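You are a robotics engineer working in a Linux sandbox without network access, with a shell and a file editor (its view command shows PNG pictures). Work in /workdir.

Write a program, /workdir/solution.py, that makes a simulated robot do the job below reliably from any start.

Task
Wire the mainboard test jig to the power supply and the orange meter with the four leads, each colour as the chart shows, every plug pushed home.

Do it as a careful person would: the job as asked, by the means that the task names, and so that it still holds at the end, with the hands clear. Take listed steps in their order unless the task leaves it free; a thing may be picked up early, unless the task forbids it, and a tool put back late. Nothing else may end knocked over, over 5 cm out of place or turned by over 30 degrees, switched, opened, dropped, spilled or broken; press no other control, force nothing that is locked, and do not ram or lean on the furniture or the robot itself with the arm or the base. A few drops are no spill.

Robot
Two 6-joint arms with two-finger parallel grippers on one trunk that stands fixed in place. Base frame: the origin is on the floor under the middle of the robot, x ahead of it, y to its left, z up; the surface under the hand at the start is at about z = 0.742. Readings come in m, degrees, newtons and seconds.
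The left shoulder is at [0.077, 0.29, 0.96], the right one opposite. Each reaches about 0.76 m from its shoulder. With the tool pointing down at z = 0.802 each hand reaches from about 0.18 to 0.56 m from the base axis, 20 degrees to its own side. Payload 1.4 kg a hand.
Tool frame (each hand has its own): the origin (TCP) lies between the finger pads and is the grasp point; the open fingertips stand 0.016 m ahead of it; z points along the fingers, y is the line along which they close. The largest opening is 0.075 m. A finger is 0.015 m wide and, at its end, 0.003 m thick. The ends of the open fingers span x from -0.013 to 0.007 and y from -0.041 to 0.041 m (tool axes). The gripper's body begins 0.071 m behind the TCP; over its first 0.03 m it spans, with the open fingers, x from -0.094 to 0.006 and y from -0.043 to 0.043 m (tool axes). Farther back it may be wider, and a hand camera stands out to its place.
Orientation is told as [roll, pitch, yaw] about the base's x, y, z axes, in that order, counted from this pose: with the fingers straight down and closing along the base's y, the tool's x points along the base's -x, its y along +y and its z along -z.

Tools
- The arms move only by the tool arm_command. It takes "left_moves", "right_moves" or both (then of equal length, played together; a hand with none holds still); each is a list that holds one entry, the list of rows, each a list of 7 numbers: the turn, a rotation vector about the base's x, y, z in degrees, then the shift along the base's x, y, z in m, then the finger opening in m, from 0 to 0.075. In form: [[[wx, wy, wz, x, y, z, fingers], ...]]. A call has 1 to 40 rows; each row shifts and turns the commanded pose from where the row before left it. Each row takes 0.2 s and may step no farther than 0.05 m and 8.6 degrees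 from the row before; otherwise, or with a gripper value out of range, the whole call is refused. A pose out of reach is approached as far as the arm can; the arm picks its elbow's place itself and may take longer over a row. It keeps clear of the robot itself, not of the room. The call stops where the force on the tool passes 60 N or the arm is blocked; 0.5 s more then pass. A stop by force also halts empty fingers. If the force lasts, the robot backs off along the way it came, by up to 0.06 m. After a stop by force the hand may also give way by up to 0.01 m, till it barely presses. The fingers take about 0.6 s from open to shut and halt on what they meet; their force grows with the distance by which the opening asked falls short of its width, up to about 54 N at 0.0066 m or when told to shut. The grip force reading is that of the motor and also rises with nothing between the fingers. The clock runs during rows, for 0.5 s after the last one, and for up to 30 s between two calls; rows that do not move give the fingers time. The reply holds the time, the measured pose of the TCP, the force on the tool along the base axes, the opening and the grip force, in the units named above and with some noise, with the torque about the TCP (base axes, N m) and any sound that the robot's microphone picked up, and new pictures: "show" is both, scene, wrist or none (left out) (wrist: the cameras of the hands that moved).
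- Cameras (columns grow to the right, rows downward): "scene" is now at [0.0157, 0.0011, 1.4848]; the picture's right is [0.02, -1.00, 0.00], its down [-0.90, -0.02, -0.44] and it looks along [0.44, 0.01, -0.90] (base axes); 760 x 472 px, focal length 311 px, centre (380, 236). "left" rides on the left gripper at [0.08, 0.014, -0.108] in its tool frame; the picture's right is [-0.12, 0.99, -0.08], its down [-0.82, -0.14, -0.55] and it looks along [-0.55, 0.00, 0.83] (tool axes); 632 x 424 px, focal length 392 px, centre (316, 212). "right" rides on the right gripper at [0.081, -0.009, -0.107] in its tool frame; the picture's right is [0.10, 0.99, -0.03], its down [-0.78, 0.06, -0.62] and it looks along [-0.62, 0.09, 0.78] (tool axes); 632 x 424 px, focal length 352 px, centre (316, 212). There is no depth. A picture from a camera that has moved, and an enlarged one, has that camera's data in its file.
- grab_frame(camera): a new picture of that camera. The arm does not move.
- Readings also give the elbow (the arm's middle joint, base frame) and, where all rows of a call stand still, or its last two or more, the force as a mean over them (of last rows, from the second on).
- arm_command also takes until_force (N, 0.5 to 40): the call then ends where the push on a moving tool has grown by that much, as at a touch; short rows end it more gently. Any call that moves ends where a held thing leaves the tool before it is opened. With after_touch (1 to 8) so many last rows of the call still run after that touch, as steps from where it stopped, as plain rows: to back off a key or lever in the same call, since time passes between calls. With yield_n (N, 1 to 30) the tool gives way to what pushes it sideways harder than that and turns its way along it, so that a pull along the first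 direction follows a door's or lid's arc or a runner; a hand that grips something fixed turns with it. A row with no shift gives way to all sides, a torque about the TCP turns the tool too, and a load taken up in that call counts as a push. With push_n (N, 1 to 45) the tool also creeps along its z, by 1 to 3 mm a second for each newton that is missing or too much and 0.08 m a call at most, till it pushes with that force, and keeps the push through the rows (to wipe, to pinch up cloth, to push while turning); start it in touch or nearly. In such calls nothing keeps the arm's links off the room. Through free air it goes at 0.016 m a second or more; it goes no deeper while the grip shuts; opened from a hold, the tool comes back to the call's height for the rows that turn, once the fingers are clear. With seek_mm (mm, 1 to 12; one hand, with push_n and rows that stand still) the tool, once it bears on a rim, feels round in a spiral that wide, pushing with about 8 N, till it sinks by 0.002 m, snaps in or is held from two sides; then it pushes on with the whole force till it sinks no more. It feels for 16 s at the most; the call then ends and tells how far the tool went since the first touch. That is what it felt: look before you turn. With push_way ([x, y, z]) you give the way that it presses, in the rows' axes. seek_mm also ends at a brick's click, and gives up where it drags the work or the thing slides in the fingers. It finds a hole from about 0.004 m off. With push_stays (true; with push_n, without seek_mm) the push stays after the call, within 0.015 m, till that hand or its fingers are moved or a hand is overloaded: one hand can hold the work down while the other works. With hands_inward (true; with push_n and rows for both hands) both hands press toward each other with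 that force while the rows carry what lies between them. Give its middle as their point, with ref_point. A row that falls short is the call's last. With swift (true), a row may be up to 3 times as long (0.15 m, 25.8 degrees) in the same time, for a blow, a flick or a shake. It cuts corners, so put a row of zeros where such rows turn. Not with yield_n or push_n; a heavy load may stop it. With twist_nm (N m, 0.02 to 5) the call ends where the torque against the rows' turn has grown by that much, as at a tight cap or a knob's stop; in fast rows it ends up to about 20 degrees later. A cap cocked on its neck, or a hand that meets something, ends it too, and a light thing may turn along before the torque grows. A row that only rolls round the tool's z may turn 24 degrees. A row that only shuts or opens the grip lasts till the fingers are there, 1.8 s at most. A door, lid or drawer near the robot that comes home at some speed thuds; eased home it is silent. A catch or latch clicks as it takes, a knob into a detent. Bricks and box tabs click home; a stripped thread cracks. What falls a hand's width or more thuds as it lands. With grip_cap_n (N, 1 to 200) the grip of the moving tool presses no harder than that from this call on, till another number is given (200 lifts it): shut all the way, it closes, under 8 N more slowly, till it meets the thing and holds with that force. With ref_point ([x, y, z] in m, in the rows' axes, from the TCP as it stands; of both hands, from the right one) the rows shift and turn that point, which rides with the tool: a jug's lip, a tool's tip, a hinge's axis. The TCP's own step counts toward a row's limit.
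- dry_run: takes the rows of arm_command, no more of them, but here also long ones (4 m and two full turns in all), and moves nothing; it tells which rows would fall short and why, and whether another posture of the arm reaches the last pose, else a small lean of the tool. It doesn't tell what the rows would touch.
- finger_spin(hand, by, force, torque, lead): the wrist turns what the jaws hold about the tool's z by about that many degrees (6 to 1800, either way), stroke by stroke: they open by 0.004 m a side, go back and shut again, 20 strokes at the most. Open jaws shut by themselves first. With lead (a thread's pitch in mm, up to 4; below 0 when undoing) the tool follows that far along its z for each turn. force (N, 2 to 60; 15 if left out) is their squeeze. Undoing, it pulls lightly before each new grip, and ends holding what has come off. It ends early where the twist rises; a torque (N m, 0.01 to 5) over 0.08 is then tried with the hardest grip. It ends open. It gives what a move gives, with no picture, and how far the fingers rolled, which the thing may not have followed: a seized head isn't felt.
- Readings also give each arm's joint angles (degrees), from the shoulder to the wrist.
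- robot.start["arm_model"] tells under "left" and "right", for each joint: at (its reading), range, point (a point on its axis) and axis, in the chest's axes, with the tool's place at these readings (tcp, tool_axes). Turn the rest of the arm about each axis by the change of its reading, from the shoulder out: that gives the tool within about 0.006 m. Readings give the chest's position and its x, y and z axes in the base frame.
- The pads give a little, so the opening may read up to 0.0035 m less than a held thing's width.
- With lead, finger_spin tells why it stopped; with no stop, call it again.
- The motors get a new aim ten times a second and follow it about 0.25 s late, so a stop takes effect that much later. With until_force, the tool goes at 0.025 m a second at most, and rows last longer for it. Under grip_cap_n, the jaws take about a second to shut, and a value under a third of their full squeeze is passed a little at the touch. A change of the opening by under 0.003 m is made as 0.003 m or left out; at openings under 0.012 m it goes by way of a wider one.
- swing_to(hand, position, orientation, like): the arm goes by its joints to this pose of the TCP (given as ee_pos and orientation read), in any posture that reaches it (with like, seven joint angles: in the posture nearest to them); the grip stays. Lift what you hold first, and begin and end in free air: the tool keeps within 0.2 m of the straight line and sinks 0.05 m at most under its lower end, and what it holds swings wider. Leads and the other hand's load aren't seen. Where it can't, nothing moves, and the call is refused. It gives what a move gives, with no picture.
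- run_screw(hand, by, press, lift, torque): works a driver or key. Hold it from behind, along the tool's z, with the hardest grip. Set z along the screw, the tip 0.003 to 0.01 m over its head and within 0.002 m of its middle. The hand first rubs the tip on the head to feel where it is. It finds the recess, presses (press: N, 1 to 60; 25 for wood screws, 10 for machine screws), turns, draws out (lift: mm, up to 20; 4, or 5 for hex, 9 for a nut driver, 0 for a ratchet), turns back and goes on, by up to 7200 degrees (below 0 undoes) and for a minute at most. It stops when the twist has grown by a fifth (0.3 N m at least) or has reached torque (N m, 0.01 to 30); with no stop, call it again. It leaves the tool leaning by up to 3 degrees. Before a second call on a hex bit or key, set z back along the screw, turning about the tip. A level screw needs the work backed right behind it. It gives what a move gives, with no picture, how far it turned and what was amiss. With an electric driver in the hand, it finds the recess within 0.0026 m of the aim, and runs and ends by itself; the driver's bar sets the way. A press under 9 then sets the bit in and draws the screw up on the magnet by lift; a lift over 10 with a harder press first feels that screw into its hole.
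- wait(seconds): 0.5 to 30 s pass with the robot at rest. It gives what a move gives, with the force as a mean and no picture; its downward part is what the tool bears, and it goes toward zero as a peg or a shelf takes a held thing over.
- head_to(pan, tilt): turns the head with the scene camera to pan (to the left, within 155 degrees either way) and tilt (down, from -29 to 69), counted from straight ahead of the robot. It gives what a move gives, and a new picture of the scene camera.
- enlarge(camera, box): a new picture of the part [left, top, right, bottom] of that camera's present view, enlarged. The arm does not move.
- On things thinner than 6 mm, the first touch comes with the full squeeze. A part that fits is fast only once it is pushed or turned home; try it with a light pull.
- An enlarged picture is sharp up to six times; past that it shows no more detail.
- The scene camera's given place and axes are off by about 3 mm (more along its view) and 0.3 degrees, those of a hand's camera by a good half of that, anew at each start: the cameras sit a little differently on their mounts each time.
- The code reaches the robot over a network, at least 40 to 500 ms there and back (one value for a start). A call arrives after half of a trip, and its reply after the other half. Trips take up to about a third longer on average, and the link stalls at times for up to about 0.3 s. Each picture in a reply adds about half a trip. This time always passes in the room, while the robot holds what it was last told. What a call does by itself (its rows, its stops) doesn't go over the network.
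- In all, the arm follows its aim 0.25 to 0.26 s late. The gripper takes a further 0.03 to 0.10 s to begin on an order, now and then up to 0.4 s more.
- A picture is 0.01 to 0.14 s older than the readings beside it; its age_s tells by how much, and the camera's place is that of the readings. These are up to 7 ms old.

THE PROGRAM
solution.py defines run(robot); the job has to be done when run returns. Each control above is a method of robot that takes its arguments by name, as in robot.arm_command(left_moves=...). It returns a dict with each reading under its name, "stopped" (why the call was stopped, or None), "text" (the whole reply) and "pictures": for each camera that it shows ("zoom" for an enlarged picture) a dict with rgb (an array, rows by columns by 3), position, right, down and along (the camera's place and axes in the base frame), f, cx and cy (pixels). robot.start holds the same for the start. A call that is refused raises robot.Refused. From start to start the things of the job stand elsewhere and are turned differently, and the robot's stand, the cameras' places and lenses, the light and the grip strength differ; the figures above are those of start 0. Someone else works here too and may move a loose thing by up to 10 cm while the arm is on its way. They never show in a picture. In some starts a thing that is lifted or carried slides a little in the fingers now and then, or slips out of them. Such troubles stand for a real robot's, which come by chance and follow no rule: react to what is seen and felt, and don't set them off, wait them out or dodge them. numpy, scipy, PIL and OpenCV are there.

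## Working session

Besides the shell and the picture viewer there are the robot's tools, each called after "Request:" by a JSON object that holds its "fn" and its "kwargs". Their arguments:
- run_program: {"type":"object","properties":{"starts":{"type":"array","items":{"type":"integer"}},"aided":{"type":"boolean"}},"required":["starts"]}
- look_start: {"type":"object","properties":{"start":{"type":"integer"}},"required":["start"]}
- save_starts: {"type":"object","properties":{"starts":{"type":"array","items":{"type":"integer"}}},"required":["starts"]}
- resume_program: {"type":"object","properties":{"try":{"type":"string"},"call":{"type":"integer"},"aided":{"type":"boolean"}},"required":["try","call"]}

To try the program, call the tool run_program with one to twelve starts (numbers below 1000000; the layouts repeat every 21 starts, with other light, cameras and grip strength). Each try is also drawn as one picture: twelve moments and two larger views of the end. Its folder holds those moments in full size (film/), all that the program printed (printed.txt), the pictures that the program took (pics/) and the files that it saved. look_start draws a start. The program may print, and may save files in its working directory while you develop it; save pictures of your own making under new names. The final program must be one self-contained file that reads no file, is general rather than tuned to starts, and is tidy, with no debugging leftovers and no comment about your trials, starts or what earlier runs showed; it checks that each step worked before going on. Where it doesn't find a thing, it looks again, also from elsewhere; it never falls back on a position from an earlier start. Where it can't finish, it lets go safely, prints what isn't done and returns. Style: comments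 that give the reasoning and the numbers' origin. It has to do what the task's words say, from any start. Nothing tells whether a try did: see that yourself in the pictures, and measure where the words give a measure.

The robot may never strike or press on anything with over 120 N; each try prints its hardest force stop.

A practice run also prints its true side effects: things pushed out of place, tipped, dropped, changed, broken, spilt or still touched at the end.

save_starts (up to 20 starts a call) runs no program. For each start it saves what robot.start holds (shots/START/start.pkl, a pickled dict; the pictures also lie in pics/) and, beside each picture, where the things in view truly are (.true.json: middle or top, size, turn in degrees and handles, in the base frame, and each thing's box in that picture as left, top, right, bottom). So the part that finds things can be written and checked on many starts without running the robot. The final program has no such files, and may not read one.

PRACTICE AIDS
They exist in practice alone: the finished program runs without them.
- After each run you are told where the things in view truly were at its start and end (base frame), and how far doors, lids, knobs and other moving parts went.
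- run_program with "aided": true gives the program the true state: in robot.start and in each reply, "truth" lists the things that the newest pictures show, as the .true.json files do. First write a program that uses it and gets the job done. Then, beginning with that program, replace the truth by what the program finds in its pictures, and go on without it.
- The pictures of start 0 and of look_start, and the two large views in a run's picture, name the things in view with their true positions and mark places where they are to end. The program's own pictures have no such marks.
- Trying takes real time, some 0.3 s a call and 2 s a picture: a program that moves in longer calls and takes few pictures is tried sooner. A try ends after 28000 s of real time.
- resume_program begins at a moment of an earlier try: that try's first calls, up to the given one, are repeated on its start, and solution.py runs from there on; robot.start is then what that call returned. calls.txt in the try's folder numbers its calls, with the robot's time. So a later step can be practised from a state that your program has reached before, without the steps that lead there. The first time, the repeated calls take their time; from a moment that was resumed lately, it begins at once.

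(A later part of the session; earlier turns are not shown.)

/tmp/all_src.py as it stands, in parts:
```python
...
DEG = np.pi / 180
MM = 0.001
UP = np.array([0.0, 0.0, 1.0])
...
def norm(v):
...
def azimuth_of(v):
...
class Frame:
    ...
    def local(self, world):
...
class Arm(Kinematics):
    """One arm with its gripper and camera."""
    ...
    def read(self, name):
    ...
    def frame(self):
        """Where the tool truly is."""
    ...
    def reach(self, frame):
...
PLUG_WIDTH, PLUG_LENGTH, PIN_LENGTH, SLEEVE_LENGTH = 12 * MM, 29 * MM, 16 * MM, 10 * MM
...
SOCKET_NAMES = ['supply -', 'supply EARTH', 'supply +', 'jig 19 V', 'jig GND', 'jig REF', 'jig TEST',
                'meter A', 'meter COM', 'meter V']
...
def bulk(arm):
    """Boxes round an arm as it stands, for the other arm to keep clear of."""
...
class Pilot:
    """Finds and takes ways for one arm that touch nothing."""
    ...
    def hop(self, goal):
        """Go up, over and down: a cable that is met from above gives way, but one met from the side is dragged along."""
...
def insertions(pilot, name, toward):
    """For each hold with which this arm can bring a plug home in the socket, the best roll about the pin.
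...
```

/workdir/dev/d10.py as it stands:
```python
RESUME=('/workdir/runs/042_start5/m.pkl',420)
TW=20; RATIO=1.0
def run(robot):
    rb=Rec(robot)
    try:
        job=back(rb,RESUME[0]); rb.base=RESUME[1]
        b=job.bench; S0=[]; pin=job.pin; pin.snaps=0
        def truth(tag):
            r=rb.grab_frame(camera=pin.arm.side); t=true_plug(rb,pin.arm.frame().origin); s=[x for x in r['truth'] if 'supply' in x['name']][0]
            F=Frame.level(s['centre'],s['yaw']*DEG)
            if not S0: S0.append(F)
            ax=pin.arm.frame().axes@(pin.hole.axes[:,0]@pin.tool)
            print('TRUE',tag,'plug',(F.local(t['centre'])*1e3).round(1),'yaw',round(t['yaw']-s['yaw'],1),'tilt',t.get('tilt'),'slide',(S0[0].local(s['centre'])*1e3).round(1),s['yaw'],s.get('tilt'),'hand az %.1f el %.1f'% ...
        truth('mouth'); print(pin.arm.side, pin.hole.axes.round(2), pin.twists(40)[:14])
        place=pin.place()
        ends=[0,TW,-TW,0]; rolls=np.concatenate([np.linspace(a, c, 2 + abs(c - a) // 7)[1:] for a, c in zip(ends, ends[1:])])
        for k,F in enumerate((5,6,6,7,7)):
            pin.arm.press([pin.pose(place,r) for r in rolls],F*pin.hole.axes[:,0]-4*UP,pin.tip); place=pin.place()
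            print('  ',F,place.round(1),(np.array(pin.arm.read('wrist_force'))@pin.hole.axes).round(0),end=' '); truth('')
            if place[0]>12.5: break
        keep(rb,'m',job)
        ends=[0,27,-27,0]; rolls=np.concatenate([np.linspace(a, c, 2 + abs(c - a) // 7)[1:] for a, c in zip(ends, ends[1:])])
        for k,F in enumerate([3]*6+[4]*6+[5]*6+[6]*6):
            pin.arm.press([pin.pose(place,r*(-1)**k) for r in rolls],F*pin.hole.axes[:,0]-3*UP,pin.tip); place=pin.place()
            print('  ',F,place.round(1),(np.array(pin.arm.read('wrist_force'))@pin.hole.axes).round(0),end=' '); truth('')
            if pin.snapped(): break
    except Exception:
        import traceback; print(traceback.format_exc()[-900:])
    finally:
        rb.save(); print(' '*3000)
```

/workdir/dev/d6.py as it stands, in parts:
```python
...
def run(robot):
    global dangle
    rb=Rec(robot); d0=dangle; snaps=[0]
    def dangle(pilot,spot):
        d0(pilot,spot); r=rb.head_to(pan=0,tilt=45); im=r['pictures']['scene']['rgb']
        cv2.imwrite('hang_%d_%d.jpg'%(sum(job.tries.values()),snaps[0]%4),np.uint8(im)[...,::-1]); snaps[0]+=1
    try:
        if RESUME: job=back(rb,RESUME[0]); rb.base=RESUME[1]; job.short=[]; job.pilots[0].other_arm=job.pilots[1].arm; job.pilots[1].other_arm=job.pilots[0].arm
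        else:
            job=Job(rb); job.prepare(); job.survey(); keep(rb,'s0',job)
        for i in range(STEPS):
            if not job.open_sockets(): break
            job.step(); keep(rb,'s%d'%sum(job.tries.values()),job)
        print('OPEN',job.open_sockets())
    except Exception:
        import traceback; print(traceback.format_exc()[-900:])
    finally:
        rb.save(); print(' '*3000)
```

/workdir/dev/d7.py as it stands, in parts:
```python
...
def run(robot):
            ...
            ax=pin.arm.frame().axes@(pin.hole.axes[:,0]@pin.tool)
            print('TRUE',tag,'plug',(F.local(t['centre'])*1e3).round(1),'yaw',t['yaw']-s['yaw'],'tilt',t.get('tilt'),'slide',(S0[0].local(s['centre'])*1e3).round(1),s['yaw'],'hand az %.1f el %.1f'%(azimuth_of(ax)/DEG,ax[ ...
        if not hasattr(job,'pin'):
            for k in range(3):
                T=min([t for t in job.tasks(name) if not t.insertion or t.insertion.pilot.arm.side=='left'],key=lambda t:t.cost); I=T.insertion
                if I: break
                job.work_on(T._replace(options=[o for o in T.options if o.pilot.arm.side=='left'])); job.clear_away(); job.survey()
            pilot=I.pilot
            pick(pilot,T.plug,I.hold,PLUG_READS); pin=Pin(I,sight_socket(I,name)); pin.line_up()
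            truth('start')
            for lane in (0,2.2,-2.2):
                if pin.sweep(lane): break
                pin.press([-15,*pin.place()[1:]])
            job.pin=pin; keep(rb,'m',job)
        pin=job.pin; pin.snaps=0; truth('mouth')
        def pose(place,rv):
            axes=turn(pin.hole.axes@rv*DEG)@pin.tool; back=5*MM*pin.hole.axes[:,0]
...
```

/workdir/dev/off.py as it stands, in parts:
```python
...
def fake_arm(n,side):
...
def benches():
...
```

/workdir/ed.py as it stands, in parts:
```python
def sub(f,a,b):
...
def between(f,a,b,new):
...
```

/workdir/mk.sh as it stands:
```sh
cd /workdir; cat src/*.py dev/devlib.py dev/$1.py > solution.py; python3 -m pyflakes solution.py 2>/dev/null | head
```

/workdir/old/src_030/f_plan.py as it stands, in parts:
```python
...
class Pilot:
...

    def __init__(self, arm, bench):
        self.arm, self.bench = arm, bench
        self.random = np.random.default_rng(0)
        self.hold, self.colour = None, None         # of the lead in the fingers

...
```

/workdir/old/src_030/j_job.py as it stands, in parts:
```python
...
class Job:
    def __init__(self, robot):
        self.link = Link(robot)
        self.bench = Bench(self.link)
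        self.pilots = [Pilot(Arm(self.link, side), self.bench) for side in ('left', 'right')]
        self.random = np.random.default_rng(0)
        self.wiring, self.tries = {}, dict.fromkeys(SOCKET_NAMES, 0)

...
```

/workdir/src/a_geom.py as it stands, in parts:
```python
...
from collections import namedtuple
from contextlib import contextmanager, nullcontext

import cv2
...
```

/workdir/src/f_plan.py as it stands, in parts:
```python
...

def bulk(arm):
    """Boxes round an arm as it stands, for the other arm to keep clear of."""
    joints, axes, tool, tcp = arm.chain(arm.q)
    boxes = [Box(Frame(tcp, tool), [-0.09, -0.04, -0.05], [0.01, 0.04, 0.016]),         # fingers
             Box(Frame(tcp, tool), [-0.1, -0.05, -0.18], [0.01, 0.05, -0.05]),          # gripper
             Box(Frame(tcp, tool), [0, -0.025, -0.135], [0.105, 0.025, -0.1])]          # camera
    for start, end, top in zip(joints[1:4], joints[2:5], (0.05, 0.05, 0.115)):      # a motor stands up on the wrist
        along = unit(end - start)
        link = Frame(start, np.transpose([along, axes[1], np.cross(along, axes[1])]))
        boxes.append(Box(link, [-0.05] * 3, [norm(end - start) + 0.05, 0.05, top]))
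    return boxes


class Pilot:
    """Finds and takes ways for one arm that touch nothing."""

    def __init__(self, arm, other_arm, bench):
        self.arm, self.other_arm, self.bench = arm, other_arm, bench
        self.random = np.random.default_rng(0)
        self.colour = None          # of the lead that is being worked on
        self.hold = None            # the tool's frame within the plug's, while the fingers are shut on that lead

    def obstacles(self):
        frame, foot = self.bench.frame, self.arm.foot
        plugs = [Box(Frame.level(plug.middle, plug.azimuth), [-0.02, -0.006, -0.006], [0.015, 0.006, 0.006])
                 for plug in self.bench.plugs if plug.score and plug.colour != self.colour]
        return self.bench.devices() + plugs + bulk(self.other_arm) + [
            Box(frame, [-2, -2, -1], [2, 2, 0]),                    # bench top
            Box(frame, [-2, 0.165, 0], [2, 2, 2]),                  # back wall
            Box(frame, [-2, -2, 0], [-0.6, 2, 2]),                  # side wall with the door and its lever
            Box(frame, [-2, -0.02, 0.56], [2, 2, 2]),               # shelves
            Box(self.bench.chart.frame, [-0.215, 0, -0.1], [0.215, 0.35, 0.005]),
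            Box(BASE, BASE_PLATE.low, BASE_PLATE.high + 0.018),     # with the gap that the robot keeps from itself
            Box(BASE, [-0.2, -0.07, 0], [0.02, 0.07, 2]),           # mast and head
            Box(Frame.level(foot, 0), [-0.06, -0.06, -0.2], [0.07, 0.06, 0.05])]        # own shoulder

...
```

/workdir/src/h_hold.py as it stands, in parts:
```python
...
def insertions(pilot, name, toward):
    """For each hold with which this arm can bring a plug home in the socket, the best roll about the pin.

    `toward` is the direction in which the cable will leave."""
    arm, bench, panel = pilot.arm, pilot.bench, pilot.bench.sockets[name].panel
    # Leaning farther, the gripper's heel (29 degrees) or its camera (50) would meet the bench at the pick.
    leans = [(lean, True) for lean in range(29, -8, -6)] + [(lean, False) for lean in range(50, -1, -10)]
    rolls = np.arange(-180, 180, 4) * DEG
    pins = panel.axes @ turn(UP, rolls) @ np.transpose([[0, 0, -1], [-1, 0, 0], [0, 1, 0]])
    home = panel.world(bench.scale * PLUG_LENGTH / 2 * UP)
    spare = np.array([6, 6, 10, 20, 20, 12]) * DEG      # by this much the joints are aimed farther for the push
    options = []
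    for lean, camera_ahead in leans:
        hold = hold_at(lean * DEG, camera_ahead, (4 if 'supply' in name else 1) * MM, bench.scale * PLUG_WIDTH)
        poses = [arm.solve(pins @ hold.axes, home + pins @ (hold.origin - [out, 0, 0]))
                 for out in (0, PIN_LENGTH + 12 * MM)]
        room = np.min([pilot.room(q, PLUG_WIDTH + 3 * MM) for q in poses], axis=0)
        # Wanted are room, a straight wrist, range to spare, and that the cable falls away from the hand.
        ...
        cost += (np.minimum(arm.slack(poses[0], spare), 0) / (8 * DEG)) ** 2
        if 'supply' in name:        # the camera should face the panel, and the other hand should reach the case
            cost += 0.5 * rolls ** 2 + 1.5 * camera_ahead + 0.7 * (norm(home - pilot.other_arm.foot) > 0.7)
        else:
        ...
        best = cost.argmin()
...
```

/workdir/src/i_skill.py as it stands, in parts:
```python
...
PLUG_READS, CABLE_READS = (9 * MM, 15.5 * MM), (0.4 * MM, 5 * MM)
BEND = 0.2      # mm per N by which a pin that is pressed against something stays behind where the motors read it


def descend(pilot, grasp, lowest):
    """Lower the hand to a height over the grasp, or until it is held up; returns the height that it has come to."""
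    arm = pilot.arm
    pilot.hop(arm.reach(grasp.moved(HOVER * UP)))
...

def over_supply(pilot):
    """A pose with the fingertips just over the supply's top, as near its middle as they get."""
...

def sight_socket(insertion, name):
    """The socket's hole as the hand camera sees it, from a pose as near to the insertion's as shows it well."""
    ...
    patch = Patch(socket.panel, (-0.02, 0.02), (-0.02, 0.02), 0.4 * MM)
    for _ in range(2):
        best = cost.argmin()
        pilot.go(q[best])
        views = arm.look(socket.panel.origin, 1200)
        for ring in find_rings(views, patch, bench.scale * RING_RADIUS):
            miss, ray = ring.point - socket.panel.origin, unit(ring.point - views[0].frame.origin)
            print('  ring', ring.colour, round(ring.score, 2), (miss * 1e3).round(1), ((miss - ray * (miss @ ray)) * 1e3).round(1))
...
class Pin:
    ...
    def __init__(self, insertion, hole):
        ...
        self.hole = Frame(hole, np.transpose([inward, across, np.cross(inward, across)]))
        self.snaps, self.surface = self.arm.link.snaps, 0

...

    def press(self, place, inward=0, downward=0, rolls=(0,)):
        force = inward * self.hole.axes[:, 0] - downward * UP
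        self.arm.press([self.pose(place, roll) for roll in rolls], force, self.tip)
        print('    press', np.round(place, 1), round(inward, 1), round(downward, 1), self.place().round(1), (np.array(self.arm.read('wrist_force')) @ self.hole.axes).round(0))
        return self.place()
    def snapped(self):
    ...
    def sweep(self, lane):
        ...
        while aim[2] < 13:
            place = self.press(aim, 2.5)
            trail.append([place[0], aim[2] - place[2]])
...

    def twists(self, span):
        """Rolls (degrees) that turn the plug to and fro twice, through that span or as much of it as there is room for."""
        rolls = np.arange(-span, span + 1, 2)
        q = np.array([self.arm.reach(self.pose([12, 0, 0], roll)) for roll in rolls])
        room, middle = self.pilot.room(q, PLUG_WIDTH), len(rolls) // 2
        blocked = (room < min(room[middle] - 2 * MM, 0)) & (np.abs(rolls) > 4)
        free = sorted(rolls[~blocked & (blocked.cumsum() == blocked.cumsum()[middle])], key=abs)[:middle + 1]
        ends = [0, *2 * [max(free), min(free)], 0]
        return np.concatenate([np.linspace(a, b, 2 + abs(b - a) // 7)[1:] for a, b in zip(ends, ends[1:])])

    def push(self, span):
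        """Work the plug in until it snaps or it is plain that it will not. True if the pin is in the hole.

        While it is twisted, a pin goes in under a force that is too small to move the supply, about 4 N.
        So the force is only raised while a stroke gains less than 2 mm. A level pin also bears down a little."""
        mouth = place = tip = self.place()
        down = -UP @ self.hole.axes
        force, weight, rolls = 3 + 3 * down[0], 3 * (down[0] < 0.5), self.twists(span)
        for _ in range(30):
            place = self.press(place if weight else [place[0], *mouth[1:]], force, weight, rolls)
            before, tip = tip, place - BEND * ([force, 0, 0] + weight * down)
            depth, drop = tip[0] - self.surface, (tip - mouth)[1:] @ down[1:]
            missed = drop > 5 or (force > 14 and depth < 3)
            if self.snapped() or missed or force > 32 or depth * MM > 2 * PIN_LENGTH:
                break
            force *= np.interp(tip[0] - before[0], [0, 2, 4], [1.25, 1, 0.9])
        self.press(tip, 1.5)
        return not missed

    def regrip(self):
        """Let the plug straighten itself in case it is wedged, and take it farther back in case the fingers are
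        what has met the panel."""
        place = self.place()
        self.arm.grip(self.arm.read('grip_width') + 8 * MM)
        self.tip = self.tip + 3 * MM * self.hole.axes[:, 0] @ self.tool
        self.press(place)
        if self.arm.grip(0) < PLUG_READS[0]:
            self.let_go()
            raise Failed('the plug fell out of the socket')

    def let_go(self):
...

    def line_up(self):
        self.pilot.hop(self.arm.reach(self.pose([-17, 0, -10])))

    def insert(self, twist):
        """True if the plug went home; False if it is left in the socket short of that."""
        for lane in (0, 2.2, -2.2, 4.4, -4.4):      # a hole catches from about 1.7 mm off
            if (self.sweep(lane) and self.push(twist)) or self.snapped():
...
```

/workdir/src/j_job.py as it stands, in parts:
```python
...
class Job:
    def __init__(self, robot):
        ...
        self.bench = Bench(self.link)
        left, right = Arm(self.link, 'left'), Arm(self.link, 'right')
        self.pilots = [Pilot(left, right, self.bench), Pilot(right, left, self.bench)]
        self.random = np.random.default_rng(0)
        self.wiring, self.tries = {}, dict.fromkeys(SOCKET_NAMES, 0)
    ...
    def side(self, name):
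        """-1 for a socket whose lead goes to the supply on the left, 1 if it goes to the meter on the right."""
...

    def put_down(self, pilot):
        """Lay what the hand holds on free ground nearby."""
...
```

```bash
cd /workdir && rm -rf old/src_041 && cp -r src old/src_041 && python3 - <<'EOF'
import sys
sys.path.insert(0,'/workdir')
from ed import *
between('i_skill','def over_supply(pilot):','def sight_socket(','')
sub('i_skill',"BEND = 0.2      # mm per N by which a pin that is pressed against something stays behind where the motors read it",
 "BEND = 0.55     # mm per N by which the fingers stay behind where the motors read them when they press sideways")
between('i_skill','    def twists(self, span):','    def regrip(self):','''    def twists(self, span):
        """Rolls (degrees) that turn the plug to and fro through that span, or as much of it as there is room for."""
        rolls = np.arange(-span, span + 1, 2)
        q = np.array([self.arm.reach(self.pose([12, 0, 0], roll)) for roll in rolls])
        room, middle = self.pilot.room(q, PLUG_WIDTH), len(rolls) // 2
        blocked = (room < min(room[middle] - 2 * MM, 0)) & (np.abs(rolls) > 6)
        free = sorted(rolls[~blocked & (blocked.cumsum() == blocked.cumsum()[middle])], key=abs)[:middle + 1]
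        ends = [0, max(free), min(free), 0]
        return np.concatenate([np.linspace(a, b, 2 + abs(b - a) // 7)[1:] for a, b in zip(ends, ends[1:])])

    def push(self, span):
        """Push ever harder until the plug snaps or it is plain that it will not. True if the pin is in the hole.

        The socket's spring takes up to about 20 N, but the supply slides under 5. So a level pin also bears down,
        the more so if the supply gives way. Twisting takes away the friction that this causes in the socket."""
        mouth = place = tip = self.place()
        down, fingers = np.array([-UP, self.tool[:, 2]]) @ self.hole.axes
        down[0] = 0
        force, share, rolls = 5, 0.8, self.twists(span)
        print('    rolls', rolls.min(), rolls.max())
        for _ in range(60):
            load = force * INWARD + min(share * force, 28) * down
            gone = place - mouth
            place = self.press(mouth + gone * INWARD + (gone @ down) * down, load, rolls)
            before, tip = tip, place - BEND * (load - (load @ fingers) * fingers)
            depth, gain, drop = tip[0] - self.surface, tip[0] - before[0], (tip - mouth) @ down
            missed = (drop > 5 and depth < 7) or (force > 14 and depth < 2)
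            if self.snapped() or missed or force > 32 or drop > 9:
                break
            if depth > 13 and gain > 1:         # deeper than where a plug snaps: the supply is sliding
                share = min(share + 0.15, 1.4)
            force *= np.interp(gain, [0, 2.5, 5], [1.25, 1, 0.9])
        self.press(tip, 1.5 * INWARD)
        return not missed

    def draw_back(self):
        """Bring the supply back by its plug if it has slid away. Lifting a little eases it and locks the pin."""
        place = self.place()
        slid = place[0] - self.first_surface - PIN_LENGTH / MM
        if slid > 15:
            for back in np.arange(0, slid, 8):
                self.press(place - back * INWARD, 3 * UP @ self.hole.axes)
            self.press(self.place())

''')
sub('i_skill','''    def press(self, place, inward=0, downward=0, rolls=(0,)):
        force = inward * self.hole.axes[:, 0] - downward * UP
        self.arm.press([self.pose(place, roll) for roll in rolls], force, self.tip)
        print('    press', np.round(place, 1), round(inward, 1), round(downward, 1), self''','''    def press(self, place, force=np.zeros(3), rolls=(0,)):
        self.arm.press([self.pose(place, roll) for roll in rolls], self.hole.axes @ force, self.tip)
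        print('    press', np.round(place, 1), '%g' % round(force[0], 1), '%g' % round(norm(force[1:]), 1), self''')
sub('i_skill',"place = self.press(aim, 2.5)","place = self.press(aim, 2.5 * INWARD)")
sub('i_skill',"\n\ndef descend(","INWARD = np.array([1.0, 0, 0])\n\n\ndef descend(")
sub('i_skill','''        for _ in range(2):
            if not self.snapped():
                self.regrip()
                self.surface = self.place()[0] - 10
                self.push(40)
''','''        for _ in range(2):
            if not self.snapped():
                self.regrip()
                self.push(40)
        self.draw_back()
''')
sub('i_skill','self.first_surface','self.surface')
sub('i_skill','''    def line_up(self):
        self.pilot.hop(self.arm.reach(self.pose([-17, 0, -10])))

''','')
sub('i_skill','''        for lane in (0, 2.2,''','''        self.pilot.hop(self.arm.reach(self.pose([-17, 0, -10])))
        for lane in (0, 2.2,''')
between('j_job','        pin.line_up()','    def put_down(','''        if not pin.insert(twist=40 if 'supply' in name else 14):
            self.short.append(name)
        bench.wired[name] = task.plug.colour

''')
sub('j_job','''        left, right = Arm(self.link, 'left'), Arm(self.link, 'right')
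        self.pilots = [Pilot(left, right, self.bench), Pilot(right, left, self.bench)]
''','''        self.pilots = [Pilot(Arm(self.link, side), self.bench) for side in ('left', 'right')]
''')
between('f_plan','def bulk(arm):','class Pilot:','')
sub('f_plan','''    def __init__(self, arm, other_arm, bench):
        self.arm, self.other_arm, self.bench = arm, other_arm, bench''','''    def __init__(self, arm, bench):
        self.arm, self.bench = arm, bench''')
sub('f_plan',' + bulk(self.other_arm)','')
sub('h_hold','''        if 'supply' in name:        # the camera should face the panel, and the other hand should reach the case
            cost += 0.5 * rolls ** 2 + 1.5 * camera_ahead + 0.7 * (norm(home - pilot.other_arm.foot) > 0.7)''','''        if 'supply' in name:        # the camera should face the panel
            cost += 0.5 * rolls ** 2 + 1.5 * camera_ahead''')
sub('a_geom','from contextlib import contextmanager, nullcontext\n','')
EOF
cat ed.py; sed -i 's/; job.pilots\[0\].other_arm=job.pilots\[1\].arm; job.pilots\[1\].other_arm=job.pilots\[0\].arm//' dev/d6.py
python3 - <<'EOF'
s=open('/workdir/dev/d9.py').read()
a=s.index("        place=pin.place()"); b=s.index("    except Exception")
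s=s[:a]+'''        p0=pin.press
        def press(*a,**k):
            r=p0(*a,**k); truth(''); return r
        pin.press=press
        print(pin.push(40))
        pin.surface-=35; pin.draw_back(); pin.let_go(); truth('end')
'''+s[b:]
open('/workdir/dev/d10.py','w').write(s)
EOF
bash mk.sh d10
```

```text
def sub(f,a,b):
    f='/workdir/src/'+f+'.py'; s=open(f).read(); assert s.count(a)==1,(f,a,s.count(a)); open(f,'w').write(s.replace(a,b))
def between(f,a,b,new):
    f='/workdir/src/'+f+'.py'; s=open(f).read(); i=s.index(a); j=s.index(b,i) if b else len(s); open(f,'w').write(s[:i]+new+s[j:])
```

Request:
{"fn": "resume_program", "kwargs": {"try": "042_start5", "call": 420, "aided": true}}

```text
start 5: the program ran to its end; ended at 814 s after 34 calls; force stops 0; side effects: none; picture: runs/047_start5/film.png
truly, at the start (base frame, m): red patch lead middle [0.395, 0.059, 0.75]; red banana plug middle [0.406, 0.292, 0.751], turned 3.0 degrees; red banana plug middle [0.399, -0.17, 0.755], turned 15.0 degrees; yellow patch lead middle [0.399, -0.018, 0.75]; yellow banana plug middle [0.393, 0.209, 0.751], turned 15.0 degrees; yellow banana plug middle [0.404, -0.249, 0.751], turned 2.0 degrees; black patch lead middle [0.387, 0.134, 0.749]; black banana plug middle [0.34, 0.364, 0.751], turned 10.0 degrees; black banana plug middle [0.435, -0.096, 0.751], turned 13.0 degrees; blue patch lead middle [0.4, -0.094, 0.749]; blue banana plug middle [0.372, 0.137, 0.751], turned -1.0 degrees; blue banana plug middle [0.441, -0.324, 0.751], turned 2.0 degrees; small power supply middle [0.536, 0.316, 0.806], turned -73.0 degrees; orange meter middle [0.537, -0.218, 0.763], turned -92.0 degrees
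truly, at the end (base frame, m): red patch lead middle [0.371, 0.215, 0.793]; red banana plug middle [0.507, 0.171, 0.78], turned 42.0 degrees; red banana plug middle [0.337, 0.373, 0.751], turned 77.0 degrees; yellow patch lead middle [0.385, -0.063, 0.776]; yellow banana plug middle [0.352, -0.254, 0.751], turned -166.0 degrees; yellow banana plug middle [0.5, -0.024, 0.78], turned -63.0 degrees; black patch lead middle [0.434, 0.164, 0.779]; black banana plug middle [0.505, 0.115, 0.781], turned 71.0 degrees; black banana plug middle [0.43, 0.323, 0.777], turned -76.0 degrees; blue patch lead middle [0.398, -0.059, 0.774]; blue banana plug middle [0.292, -0.241, 0.751], turned 81.0 degrees; blue banana plug middle [0.502, 0.032, 0.78], turned -123.0 degrees; small power supply middle [0.509, 0.313, 0.806], turned -71.0 degrees
```

```bash
cd /workdir; cat runs/047_start5/printed.txt | grep -v "^ *$" | sed 's/  */ /g; s/hand az.*snap//' | cut -c1-200 | awk '/press/{printf "%s ",$0; next}{print}' | head -60
```

```text
TRUE mouth plug [-34. -80.6 -29. ] yaw -6.0 tilt 89 slide [0. 0. 0.] -73.0 0  False
left [[ 0.96 0.28 0.04]
 [ 0.28 -0.95 -0.13]
 [-0. 0.14 -0.99]] [ 6.6667 13.3333 20. 13.3333 6.6667 0. -6.6667 -13.3333 -20. -13.3333 -6.6667 0. ]
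 rolls -20.0 20.0
 press [ 7.8 0.1 -0.9] 5 4 [ 9. -0.4 -1.2] [-7. -1. -4.] TRUE plug [-33.8 -79.6 -29. ] yaw -7.0 tilt 89 slide [0. 0. 0.] -73.0 0  False
 press [ 9. 0.1 -1.1] 5.7 4.6 [ 9.8 -0.6 -1. ] [-10. -1. -6.] TRUE plug [-33.8 -79.6 -29. ] yaw -8.0 tilt 89 slide [0. 0. 0.] -73.0 0  False
 press [ 9.8 0.1 -0.9] 6.7 5.4 [12.7 -0.7 -1.3] [-5. 1. -2.] TRUE plug [-33.8 -76.4 -29. ] yaw -5.0 tilt 89 slide [0. 0. 0.] -73.0 0  False
 press [12.7 0.1 -1.2] 6.6 5.3 [13.5 -0.6 -1.1] [-7. -0. -4.] TRUE plug [-33.5 -75.5 -28. ] yaw -6.0 tilt 89 slide [0. 0. 0.] -73.0 0  False
 press [13.5 0.1 -1. ] 7.7 6.2 [14.1 -1. -1.2] [-7. -0. -4.] TRUE plug [-33.2 -74.5 -29. ] yaw -6.0 tilt 89 slide [0. 0. 0.] -73.0 0  False
 press [14.1 0.1 -1. ] 9.2 7.3 [14.8 -1.3 -0.9] [-16. -1. -12.] TRUE plug [-33.2 -74.5 -29. ] yaw -7.0 tilt 89 slide [0. 0. 0.] -73.0 0  False
 press [14.8 0. -0.7] 10.8 8.7 [15.4 -1.3 -0.8] [-15. -1. -11.] TRUE plug [-33.9 -73.3 -29. ] yaw -5.0 tilt 90 slide [0. 0. 0.] -73.0 0  False
 [436] heard snap stopped None
 press [15.4 0. -0.6] 12.9 10.3 [18.4 -1.2 -1.4] [-6. -1. -3.] TRUE plug [-33. -70.4 -29. ] yaw -1.0 tilt 90 slide [0. 0. 0.] -73.0 0  True
 press [18.2 -0.4 -1.2] 1.5 0 [18.5 -0.6 -1.5] [-8. 0. -3.] TRUE plug [-33. -70.4 -29. ] yaw -5.0 tilt 89 slide [0. 0. 0.] -73.0 0  True
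True
 press [18.5 -0.6 -1.5] -0 3 [18.4 -0.4 -1.7] [0. 1. 1.] TRUE plug [-33. -70.4 -29. ] yaw -7.0 tilt 89 slide [0. 0. 0.] -73.0 0  True
 press [10.5 -0.6 -1.5] -0 3 [14.1 0.6 -2.6] [ 7. -0. 11.] TRUE plug [-33. -70.4 -29. ] yaw -1.0 tilt 90 slide [-1.2 -3.8 0. ] -73.0 0  True
 press [ 2.5 -0.6 -1.5] -0 3 [ 5.8 -0.1 -2.3] [6. 0. 8.] TRUE plug [-34.6 -70.8 -29. ] yaw -3.0 tilt 90 slide [ -2.6 -11.8 0. ] -72.0 0  True
 press [-5.5 -0.6 -1.5] -0 3 [-1.9 -1.1 -2.5] [ 6. -0. 10.] TRUE plug [-33.6 -71.1 -29. ] yaw -4.0 tilt 90 slide [ -4.6 -18.5 0. ] -72.0 0  True
 press [-13.5 -0.6 -1.5] -0 3 [-10.6 -1.7 -2.2] [ 4. -1. 9.] TRUE plug [-35.2 -71.4 -29. ] yaw -6.0 tilt 90 slide [ -5. -26.7 0. ] -71.0 0  True
 press [-10.6 -1.7 -2.2] 0 0 [-10.8 -3.4 -1.2] [-2. 0. -2.] TRUE plug [-35.2 -71.4 -29. ] yaw -6.0 tilt 89 slide [ -5. -26.7 0. ] -71.0 0  True
TRUE end plug [-35.2 -71.4 -29. ] yaw -5.0 tilt 90 slide [ -5. -26.7 0. ] -71.0 0  True
```

```bash
cd /workdir && python3 - <<'EOF'
import sys
sys.path.insert(0,'/workdir')
from ed import *
sub('i_skill','''        down, fingers = np.array([-UP, self.tool[:, 2]]) @ self.hole.axes
        down[0] = 0
''','''        down, fingers = self.down, self.tool[:, 2] @ self.hole.axes
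''')
sub('i_skill','''        self.snaps, self.surface =''','''        self.down = -UP @ self.hole.axes * (1 - INWARD)     # across the pin, so zero for an upright one
        self.snaps, self.surface =''')
sub('i_skill','''            for back in np.arange(0, slid, 8):
                self.press(place - back * INWARD, 3 * UP @ self.hole.axes)
            self.press(self.place())
''','''            for back in np.arange(0, slid + 8, 8):
                self.press(place - back * INWARD, -3 * self.down)
            for force in (6, 1.5):          # seat the plug again
                self.press(self.place(), force * (INWARD + self.down), self.twists(14))
''')
EOF
cat dev/off.py t5.py t4.py; ls shots
```

```text
import sys,json,glob,os,pickle,time
import numpy as np, cv2
np.set_printoptions(precision=4,suppress=True,linewidth=220)
_src=''.join(open(f).read() for f in sorted(glob.glob('/workdir/src/*.py')))
open('/tmp/all_src.py','w').write(_src)
exec(compile(_src,'/tmp/all_src.py','exec'))
def loadpic(f):
    p=json.load(open(f[:-4]+'.json')); p['rgb']=cv2.imread(f)[...,::-1].copy(); return p
def loadview(f): return View(loadpic(f))
def show(ims,cols=2,out='/workdir/view/a.png',s=1):
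    ims=[i if i.ndim==3 else np.dstack([i]*3) for i in ims]
    ims=[np.clip(i,0,255).astype(np.uint8) for i in ims]
    if s!=1: ims=[cv2.resize(i,None,fx=s,fy=s,interpolation=cv2.INTER_AREA if s<1 else cv2.INTER_CUBIC) for i in ims]
    h=max(i.shape[0] for i in ims);w=max(i.shape[1] for i in ims)
    ims=[np.pad(i,((0,h-i.shape[0]),(0,w-i.shape[1]),(0,0))) for i in ims]
    while len(ims)%cols: ims.append(ims[0]*0)
    cv2.imwrite(out,np.vstack([np.hstack(ims[i:i+cols]) for i in range(0,len(ims),cols)])[...,::-1])
def survey_data(n,run='020'):
    d=f'/workdir/runs/{run}_start{n}'
    Z=[loadview(f) for f in sorted(glob.glob(d+'/pics/*zoom.png'))]
    whole=loadview(sorted(glob.glob(d+'/pics/*scene.png'))[-1])
    log=pickle.load(open(d+'/log.pkl','rb'))
    return whole,Z,log[4][2]['truth']
def shot_truth(n):
    j=json.load(open(glob.glob(f'/workdir/shots/{n%21}/**/*scene*.true.json',recursive=True)[0])); return j if isinstance(j,list) else j.get('things',j)
def bench_of(n):
    whole,Z,truth=survey_data(n)
    b=Bench(None); b.height=np.median([t['foot_top_z'][0] for t in truth if 'plug' in t['name']])
    V=[whole]+Z; b.find_fixtures(V); b.wiring=b.read_chart(V); b.survey(V)
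    return b,V,truth
def overlay(b):
    P=b.ground(); im=np.full(P.shape+(3,),200.0)
    for c,m in b.maps.items(): im+=m[...,None]*(np.array(LEAD_COLOURS[c])*140-im)
    im=np.uint8(im)
    for p in b.plugs:
        a=P.pixel(p.middle).astype(int);e=P.pixel(p.middle+0.04*heading(p.azimuth)).astype(int)
        cv2.line(im,tuple(a),tuple(e),(0,160,0),2);cv2.putText(im,'%.2f'%p.score,tuple(a+[0,-15]),0,0.8,(150,0,150),2)
    return im
class FakeRobot:
    class Refused(Exception): pass
    def __init__(s,n): s.start=pickle.load(open(f'/workdir/shots/{n%21}/start.pkl','rb'))
def fake_arm(n,side):
    class A(Arm):
        fq=Arm.PARK
        @property
        def q(s): return s.fq
        def move(s,path,rest=0): s.path=path; s.fq=path[-1]
    return A(Link(FakeRobot(n)),side)
def scat(x,y,c=None,w=270,h=170,yr=None,line=False):
    im=np.full((h,w,3),255,np.uint8);x=np.asarray(x);y=np.asarray(y);y0,y1=(y.min(),y.max()) if yr is None else (np.median(y)-yr,np.median(y)+yr)
    P=np.c_[10+(w-20)*(x-x.min())/(np.ptp(x)+1e-9),h-14-(h-28)*(y-y0)/(y1-y0+1e-9)].astype(int)
    for i,p in enumerate(P): cv2.circle(im,tuple(p),3,(220,0,0) if c is None or c[i] else (0,0,220),-1)
    if line: cv2.polylines(im,[P.astype(np.int32)],False,(0,0,0))
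    cv2.putText(im,'x %.2f..%.2f y %.2f..%.2f'%(x.min(),x.max(),y0,y1),(3,11),0,0.38,(0,0,0));im[-1]=0;im[:,-1]=0;return im
def bench_any(n):
    if n!=10: return bench_of(n or 21)[0]
    V=[loadview(f) for f in sorted(glob.glob(f'/workdir/runs/021_start10/pics/*.png'))[3:12]]
    b=Bench(None);b.height=0.741;b.find_fixtures(V);b.wiring=b.read_chart(V);b.survey(V);return b
def benches():
    if not os.path.exists('/tmp/benches.pkl'):
        B=[bench_any(n) for n in range(11)]
        for b in B: b.views=None
        pickle.dump(B,open('/tmp/benches.pkl','wb'))
    return pickle.load(open('/tmp/benches.pkl','rb'))
import types
def load_job(path):
    m=types.ModuleType('solmod'); m.__dict__.update(globals()); sys.modules['solmod']=m
    return pickle.load(open(path,'rb'))
def sights(R):
    fs=sorted(glob.glob(R+"/pics/*.png"),key=lambda f:int(os.path.basename(f).split("_")[0]))
    return [(a,b) for a,b in zip(fs,fs[1:]) if ('left' in a or 'right' in a) and 'zoom' in b][4:]
def surveys(R):
    G=[];cur=None
    for f in sorted(glob.glob(R+'/pics/*.png'),key=lambda f:int(os.path.basename(f).split('_')[0])):
        if 'scene' in f: cur=[f]; G.append(cur)
        elif 'zoom' in f and cur is not None: cur.append(f)
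        else: cur=None
    return [g for g in G if len(g)>2]
exec(open('/workdir/dev/off.py').read())
for n,b in enumerate(benches()):
    A=[fake_arm(n,s) for s in ('left','right')]; P=[Pilot(A[0],A[1],b),Pilot(A[1],A[0],b)]; b.plugs=[]
    b.wired={k:b.wiring[k] for k in SOCKET_NAMES[3:7]}
    for name in ('supply -','supply +'):
        for a in A: a.fq=Arm.PARK; a.opening=JAW_GAP
        o=sorted([o for p in P for o in insertions(p,name,-b.frame.axes[:,0])],key=lambda o:o.cost)
        for x in [x for x in o if x.cost<o[0].cost+1][:3]:
            for a in A: a.fq=Arm.PARK
            x.pilot.arm.fq=x.pilot.arm.reach((x.pin@x.hold).moved(-0.03*x.pin.axes[:,0])); h=P[x.pilot is P[0]]
            print(n,name,x.pilot.arm.side[0],'AB'[int(x.hold.axes[0,0]<0)]+'%.0f'%np.degrees(np.arcsin(x.hold.axes[0,2])),'%.1f'%x.cost,end='')
            p=over_supply(h)
            if not p: print()
            if p:
                try: h.hop(h.arm.reach(p.moved(HOVER*UP)))
                except Failed as e: print(e)
exec(open('/workdir/dev/off.py').read())
n=8;b=bench_any(n); b.plugs=[]; pickle.dump(b,open('/tmp/b8.pkl','wb'))
name='supply -'; panel=b.sockets[name].panel; print(panel.origin,panel.axes[:,2])
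for s in ('left','right'):
  p=Pilot(fake_arm(n,s),b); arm=p.arm
  rolls = np.arange(-180, 180, 4) * DEG
  pins = panel.axes @ turn(UP, rolls) @ np.transpose([[0, 0, -1], [-1, 0, 0], [0, 1, 0]])
  home = panel.world(b.scale * PLUG_LENGTH / 2 * UP)
  for ca in (True,False):
    for lean in (50,40,29,17,5,-5,-15,-25):
      if ca and lean>29: continue
      hold=hold_at(lean*DEG,ca,0.004,0.012)
      poses=[arm.solve(pins @ hold.axes, home + pins @ (hold.origin - [out, 0, 0])) for out in (0,0.028)]
      sl=np.min([arm.slack(q) for q in poses],0)
      G=np.min([[ (bx.distance(c)-r).min(1) for bx in p.obstacles()] for c,r in [p.spheres(q,0.015) for q in poses]],0)
      sc=np.minimum(sl/DEG-3,G.min(0)*1e3+4); i=sc.argmax()
      print(s,'AB'[1-ca],lean,'roll',round(rolls[i]/DEG),'slack %.0f'%(sl[i]/DEG),'room %.0f'%(G.min(0)[i]*1e3),'box',G[:,i].argmin(),np.degrees(poses[0][i]).round())
0
1
10
2
3
4
5
6
7
8
9
```

```bash
cd /workdir && python3 - <<'EOF'
import cv2,numpy as np,glob
ims=[]
for n in range(11):
    f=glob.glob(f'shots/{n}/pics/*scene.png')
    if not f: print('no',n); continue
    im=cv2.imread(f[0])[40:330,100:660].copy(); cv2.putText(im,str(n),(5,25),0,1,(255,0,255),2); ims.append(im)
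while len(ims)%3: ims.append(ims[0]*0)
cv2.imwrite('view/a.png',np.vstack([np.hstack(ims[i:i+3]) for i in range(0,len(ims),3)]))
EOF
```

```text
(no output)
```

View /workdir/view/a.png

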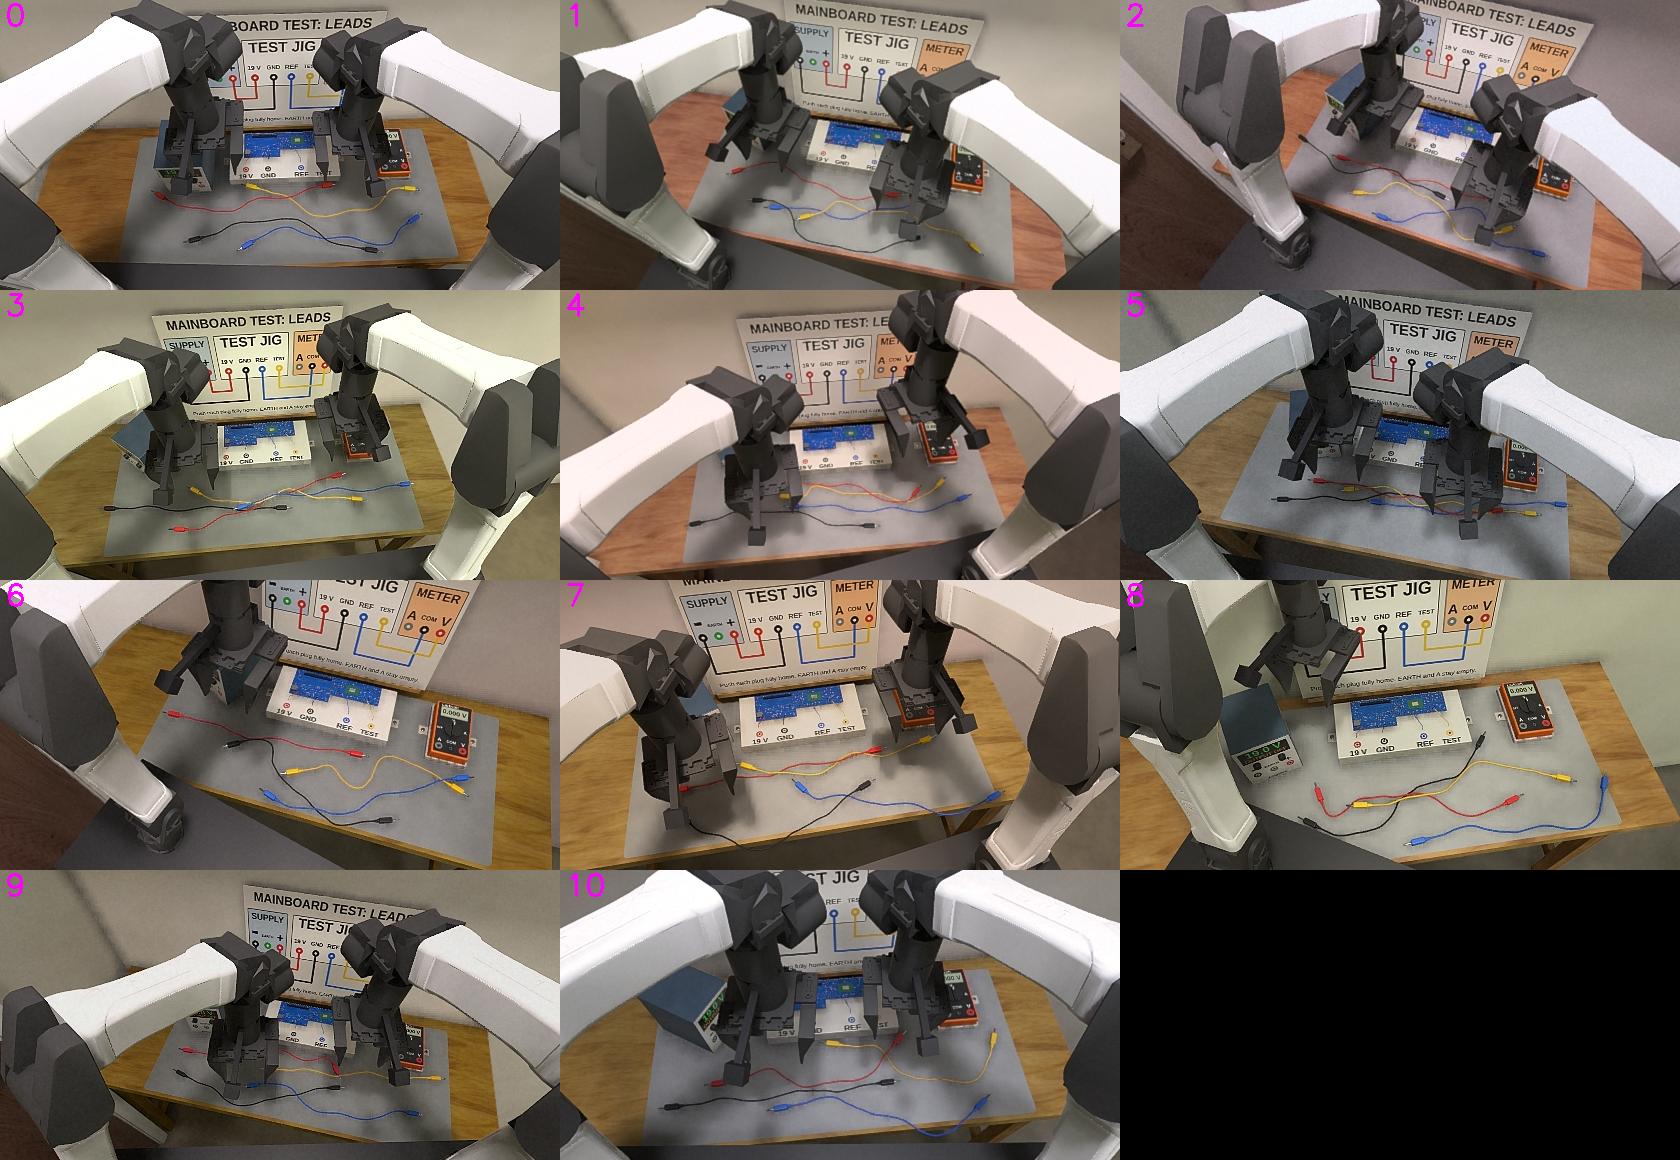

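```bash
cd /workdir && cat > t5.py <<'EOF'
exec(open('/workdir/dev/off.py').read())
for n,b in enumerate(benches()):
    P=[Pilot(fake_arm(n,s),b) for s in ('left','right')]; b.plugs=[]
    b.wired={k:b.wiring[k] for k in SOCKET_NAMES[3:7]}
    print(n,b.supply.origin[:2].round(2),'inward az %.0f'%(azimuth_of(b.supply.axes[:,1])/DEG),'bench',b.frame.origin[:2].round(2),'%.0f'%(azimuth_of(b.frame.axes[:,1])/DEG),b.frame.local(b.supply.origin)[:2].round(2),end=' | ')
    for name in ('supply -','supply +'):
        o=sorted([o for p in P for o in insertions(p,name,-b.frame.axes[:,0])],key=lambda o:o.cost)
        print(name[-1],*[x.pilot.arm.side[0]+'AB'[int(x.hold.axes[0,0]<0)]+'%.0f:%.1f'%(np.degrees(np.arcsin(x.hold.axes[0,2])),x.cost) for x in o[:4]],end=' | ')
    print()
EOF
python3 t5.py; python3 t4.py; python3 - <<'EOF'
exec(open('/workdir/dev/off.py').read())
a=fake_arm(8,'left'); print(a.foot,a.shoulder,a.lengths,a.hand,np.degrees(a.limits).round().tolist())
EOF
```

```text
0 [0.38 0.24] inward az 3 bench [ 0.44 -0.  ] 3 [-0.25 -0.05] | - rA17:1.9 rA11:2.1 rA23:2.2 rA5:2.8 | + rA17:2.2 rA11:2.3 rA5:2.4 rA23:2.8 | 
1 [0.45 0.45] inward az -11 bench [0.49 0.13] 8 [-0.32  0.01] | - lB50:0.3 lB40:1.5 lB30:4.8 lA29:11.2 | + lB50:0.2 lB40:0.5 lB30:1.8 lB20:3.8 | 
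2 [0.45 0.43] inward az -13 bench [0.51 0.13] 7 [-0.3  -0.02] | - lB50:0.3 lB40:1.3 lB30:4.1 lA23:7.2 | + lB50:0.3 lB40:0.5 lB30:1.9 lB20:3.9 | 
3 [0.5  0.33] inward az -42 bench [ 0.5  -0.01] -2 [-0.34 -0.02] | - lB50:0.4 lA23:2.7 lA29:2.8 lA17:2.9 | + lB50:0.3 lB40:0.4 lB30:2.1 rA-7:2.4 | 
4 [0.5 0.1] inward az 17 bench [ 0.48 -0.14] -10 [-0.25 -0.02] | - rB50:0.1 lB50:0.2 lB40:0.4 lB30:1.5 | + rB50:0.2 lB50:0.4 rB40:1.0 lB40:2.9 | 
5 [0.48 0.3 ] inward az 17 bench [0.51 0.08] -2 [-0.22 -0.04] | - lB50:0.2 rB50:0.5 lB40:0.8 lB30:2.2 | + lB50:0.1 rB50:0.2 rB40:0.8 lB40:1.7 | 
6 [0.44 0.47] inward az -16 bench [0.51 0.17] 12 [-0.3 -0. ] | - lB50:0.4 lB40:1.3 lA29:3.4 lA23:3.4 | + lB50:0.3 lB40:0.6 lB30:2.0 lA23:3.6 | 
7 [0.56 0.13] inward az 14 bench [ 0.55 -0.1 ] -8 [-0.23 -0.02] | - rB50:0.2 lB50:0.2 lB40:0.4 lB30:1.5 | + rB50:0.2 lB50:0.3 rB40:2.1 lB40:5.1 | 
8 [0.27 0.4 ] inward az 47 bench [0.44 0.18] 30 [-0.28 -0.04] | - | + lA11:2.4 lA17:2.5 lA5:3.1 lB30:3.6 | 
9 [0.53 0.2 ] inward az -7 bench [ 0.49 -0.1 ] -15 [-0.3  -0.04] | - lB50:0.1 rB50:0.7 lB40:1.0 rA23:2.0 | + lB50:0.0 rB40:0.4 rB50:0.4 rB30:1.2 | 
10 [0.45 0.25] inward az 63 bench [0.47 0.01] 5 [-0.24  0.01] | - rB50:0.1 lB40:0.7 rB40:0.8 lB50:0.8 | + rB50:0.1 lB50:0.9 lA11:1.6 lA5:1.6 | 
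[0.2429 0.4261 0.7815] [-0.683  -0.7304  0.    ]
left A 29 roll -76 slack 20 room -50 box 14 [-22.  60. 116.  75. -50.  98.]
left A 17 roll -72 slack 17 room -34 box 14 [-16.  56. 112.  79. -43. 101.]
left A 5 roll -64 slack 10 room -19 box 14 [ -9.  49. 110.  79. -36. 108.]
left A -5 roll -60 slack 6 room -6 box 0 [ -3.  47. 106.  82. -29. 112.]
left A -15 roll -60 slack 5 room -20 box 6 [  2.  50.  99.  89. -24. 113.]
left A -25 roll -64 slack 2 room -33 box 6 [  5.  57.  89.  99. -19. 110.]
left B 50 roll -80 slack 14 room -53 box 14 [-19.  61. 112.  74. -74. -76.]
left B 40 roll -80 slack 18 room -56 box 14 [-14.  62. 105.  83. -68. -77.]
left B 29 roll -68 slack 28 room -31 box 14 [ -8.  49. 108.  72. -60. -65.]
left B 17 roll 4 slack 13 room -28 box 6 [ 36.  -4. 142.  24.   1. -11.]
left B 5 roll 36 slack 27 room -26 box 14 [ 61.  18. 129.  38.  36.  14.]
left B -5 roll 44 slack 36 room -25 box 14 [ 63.  31. 116.  54.  40.  25.]
left B -15 roll 68 slack 15 room -15 box 6 [67. 57. 93. 87. 49. 57.]
left B -25 roll 68 slack 6 room -23 box 6 [63. 62. 84. 96. 44. 60.]
right A 29 roll -84 slack 21 room -47 box 14 [ 71.  90.  37. -32. -37. -97.]
right A 17 roll -80 slack 11 room -29 box 14 [  68.   93.   23.  -12.  -51. -105.]
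right A 5 roll -72 slack -12 room -15 box 14 [  66.   98.   -0.   29.  -60. -126.]
right A -5 roll -80 slack -12 room -23 box 14 [  64.   99.   -0.   30.  -75. -129.]
right A -15 roll -92 slack -21 room -49 box 14 [ 63. 112.  -0. -95. -87. -18.]
right A -25 roll -68 slack -44 room -50 box 14 [ 63.  93.  -0. 113. -68. 161.]
right B 50 roll -88 slack 13 room -50 box 14 [ 69.  97.  25. -32. -18.  88.]
right B 40 roll -84 slack -12 room -54 box 14 [ 67. 107.  -0. -13. -30.  83.]
right B 29 roll -72 slack -12 room -30 box 14 [ 65. 100.  -0.  10. -40.  68.]
right B 17 roll -64 slack -12 room -18 box 14 [ 64.  94.  -0.  32. -47.  52.]
right B 5 roll -60 slack -12 room -18 box 14 [ 64.  92.  -0.  53. -53.  38.]
right B -5 roll -84 slack -12 room -25 box 14 [ 62. 100.  -0.  19. -78.  61.]
right B -15 roll -36 slack -12 room -49 box 14 [ 67.  87.  -0.  95. -39.  14.]
right B -25 roll -28 slack -12 room -60 box 14 [ 68.  88.  -0. 108. -34.  10.]
[0.0602 0.3    0.9601] 0.020042207070839285 [0.264  0.2523 0.074 ] [ 0.044  -0.      0.1663] [[-100.0, 100.0], [-88.0, 118.0], [12.0, 161.0], [-74.0, 102.0], [-88.0, 88.0], [-118.0, 118.0]]
```

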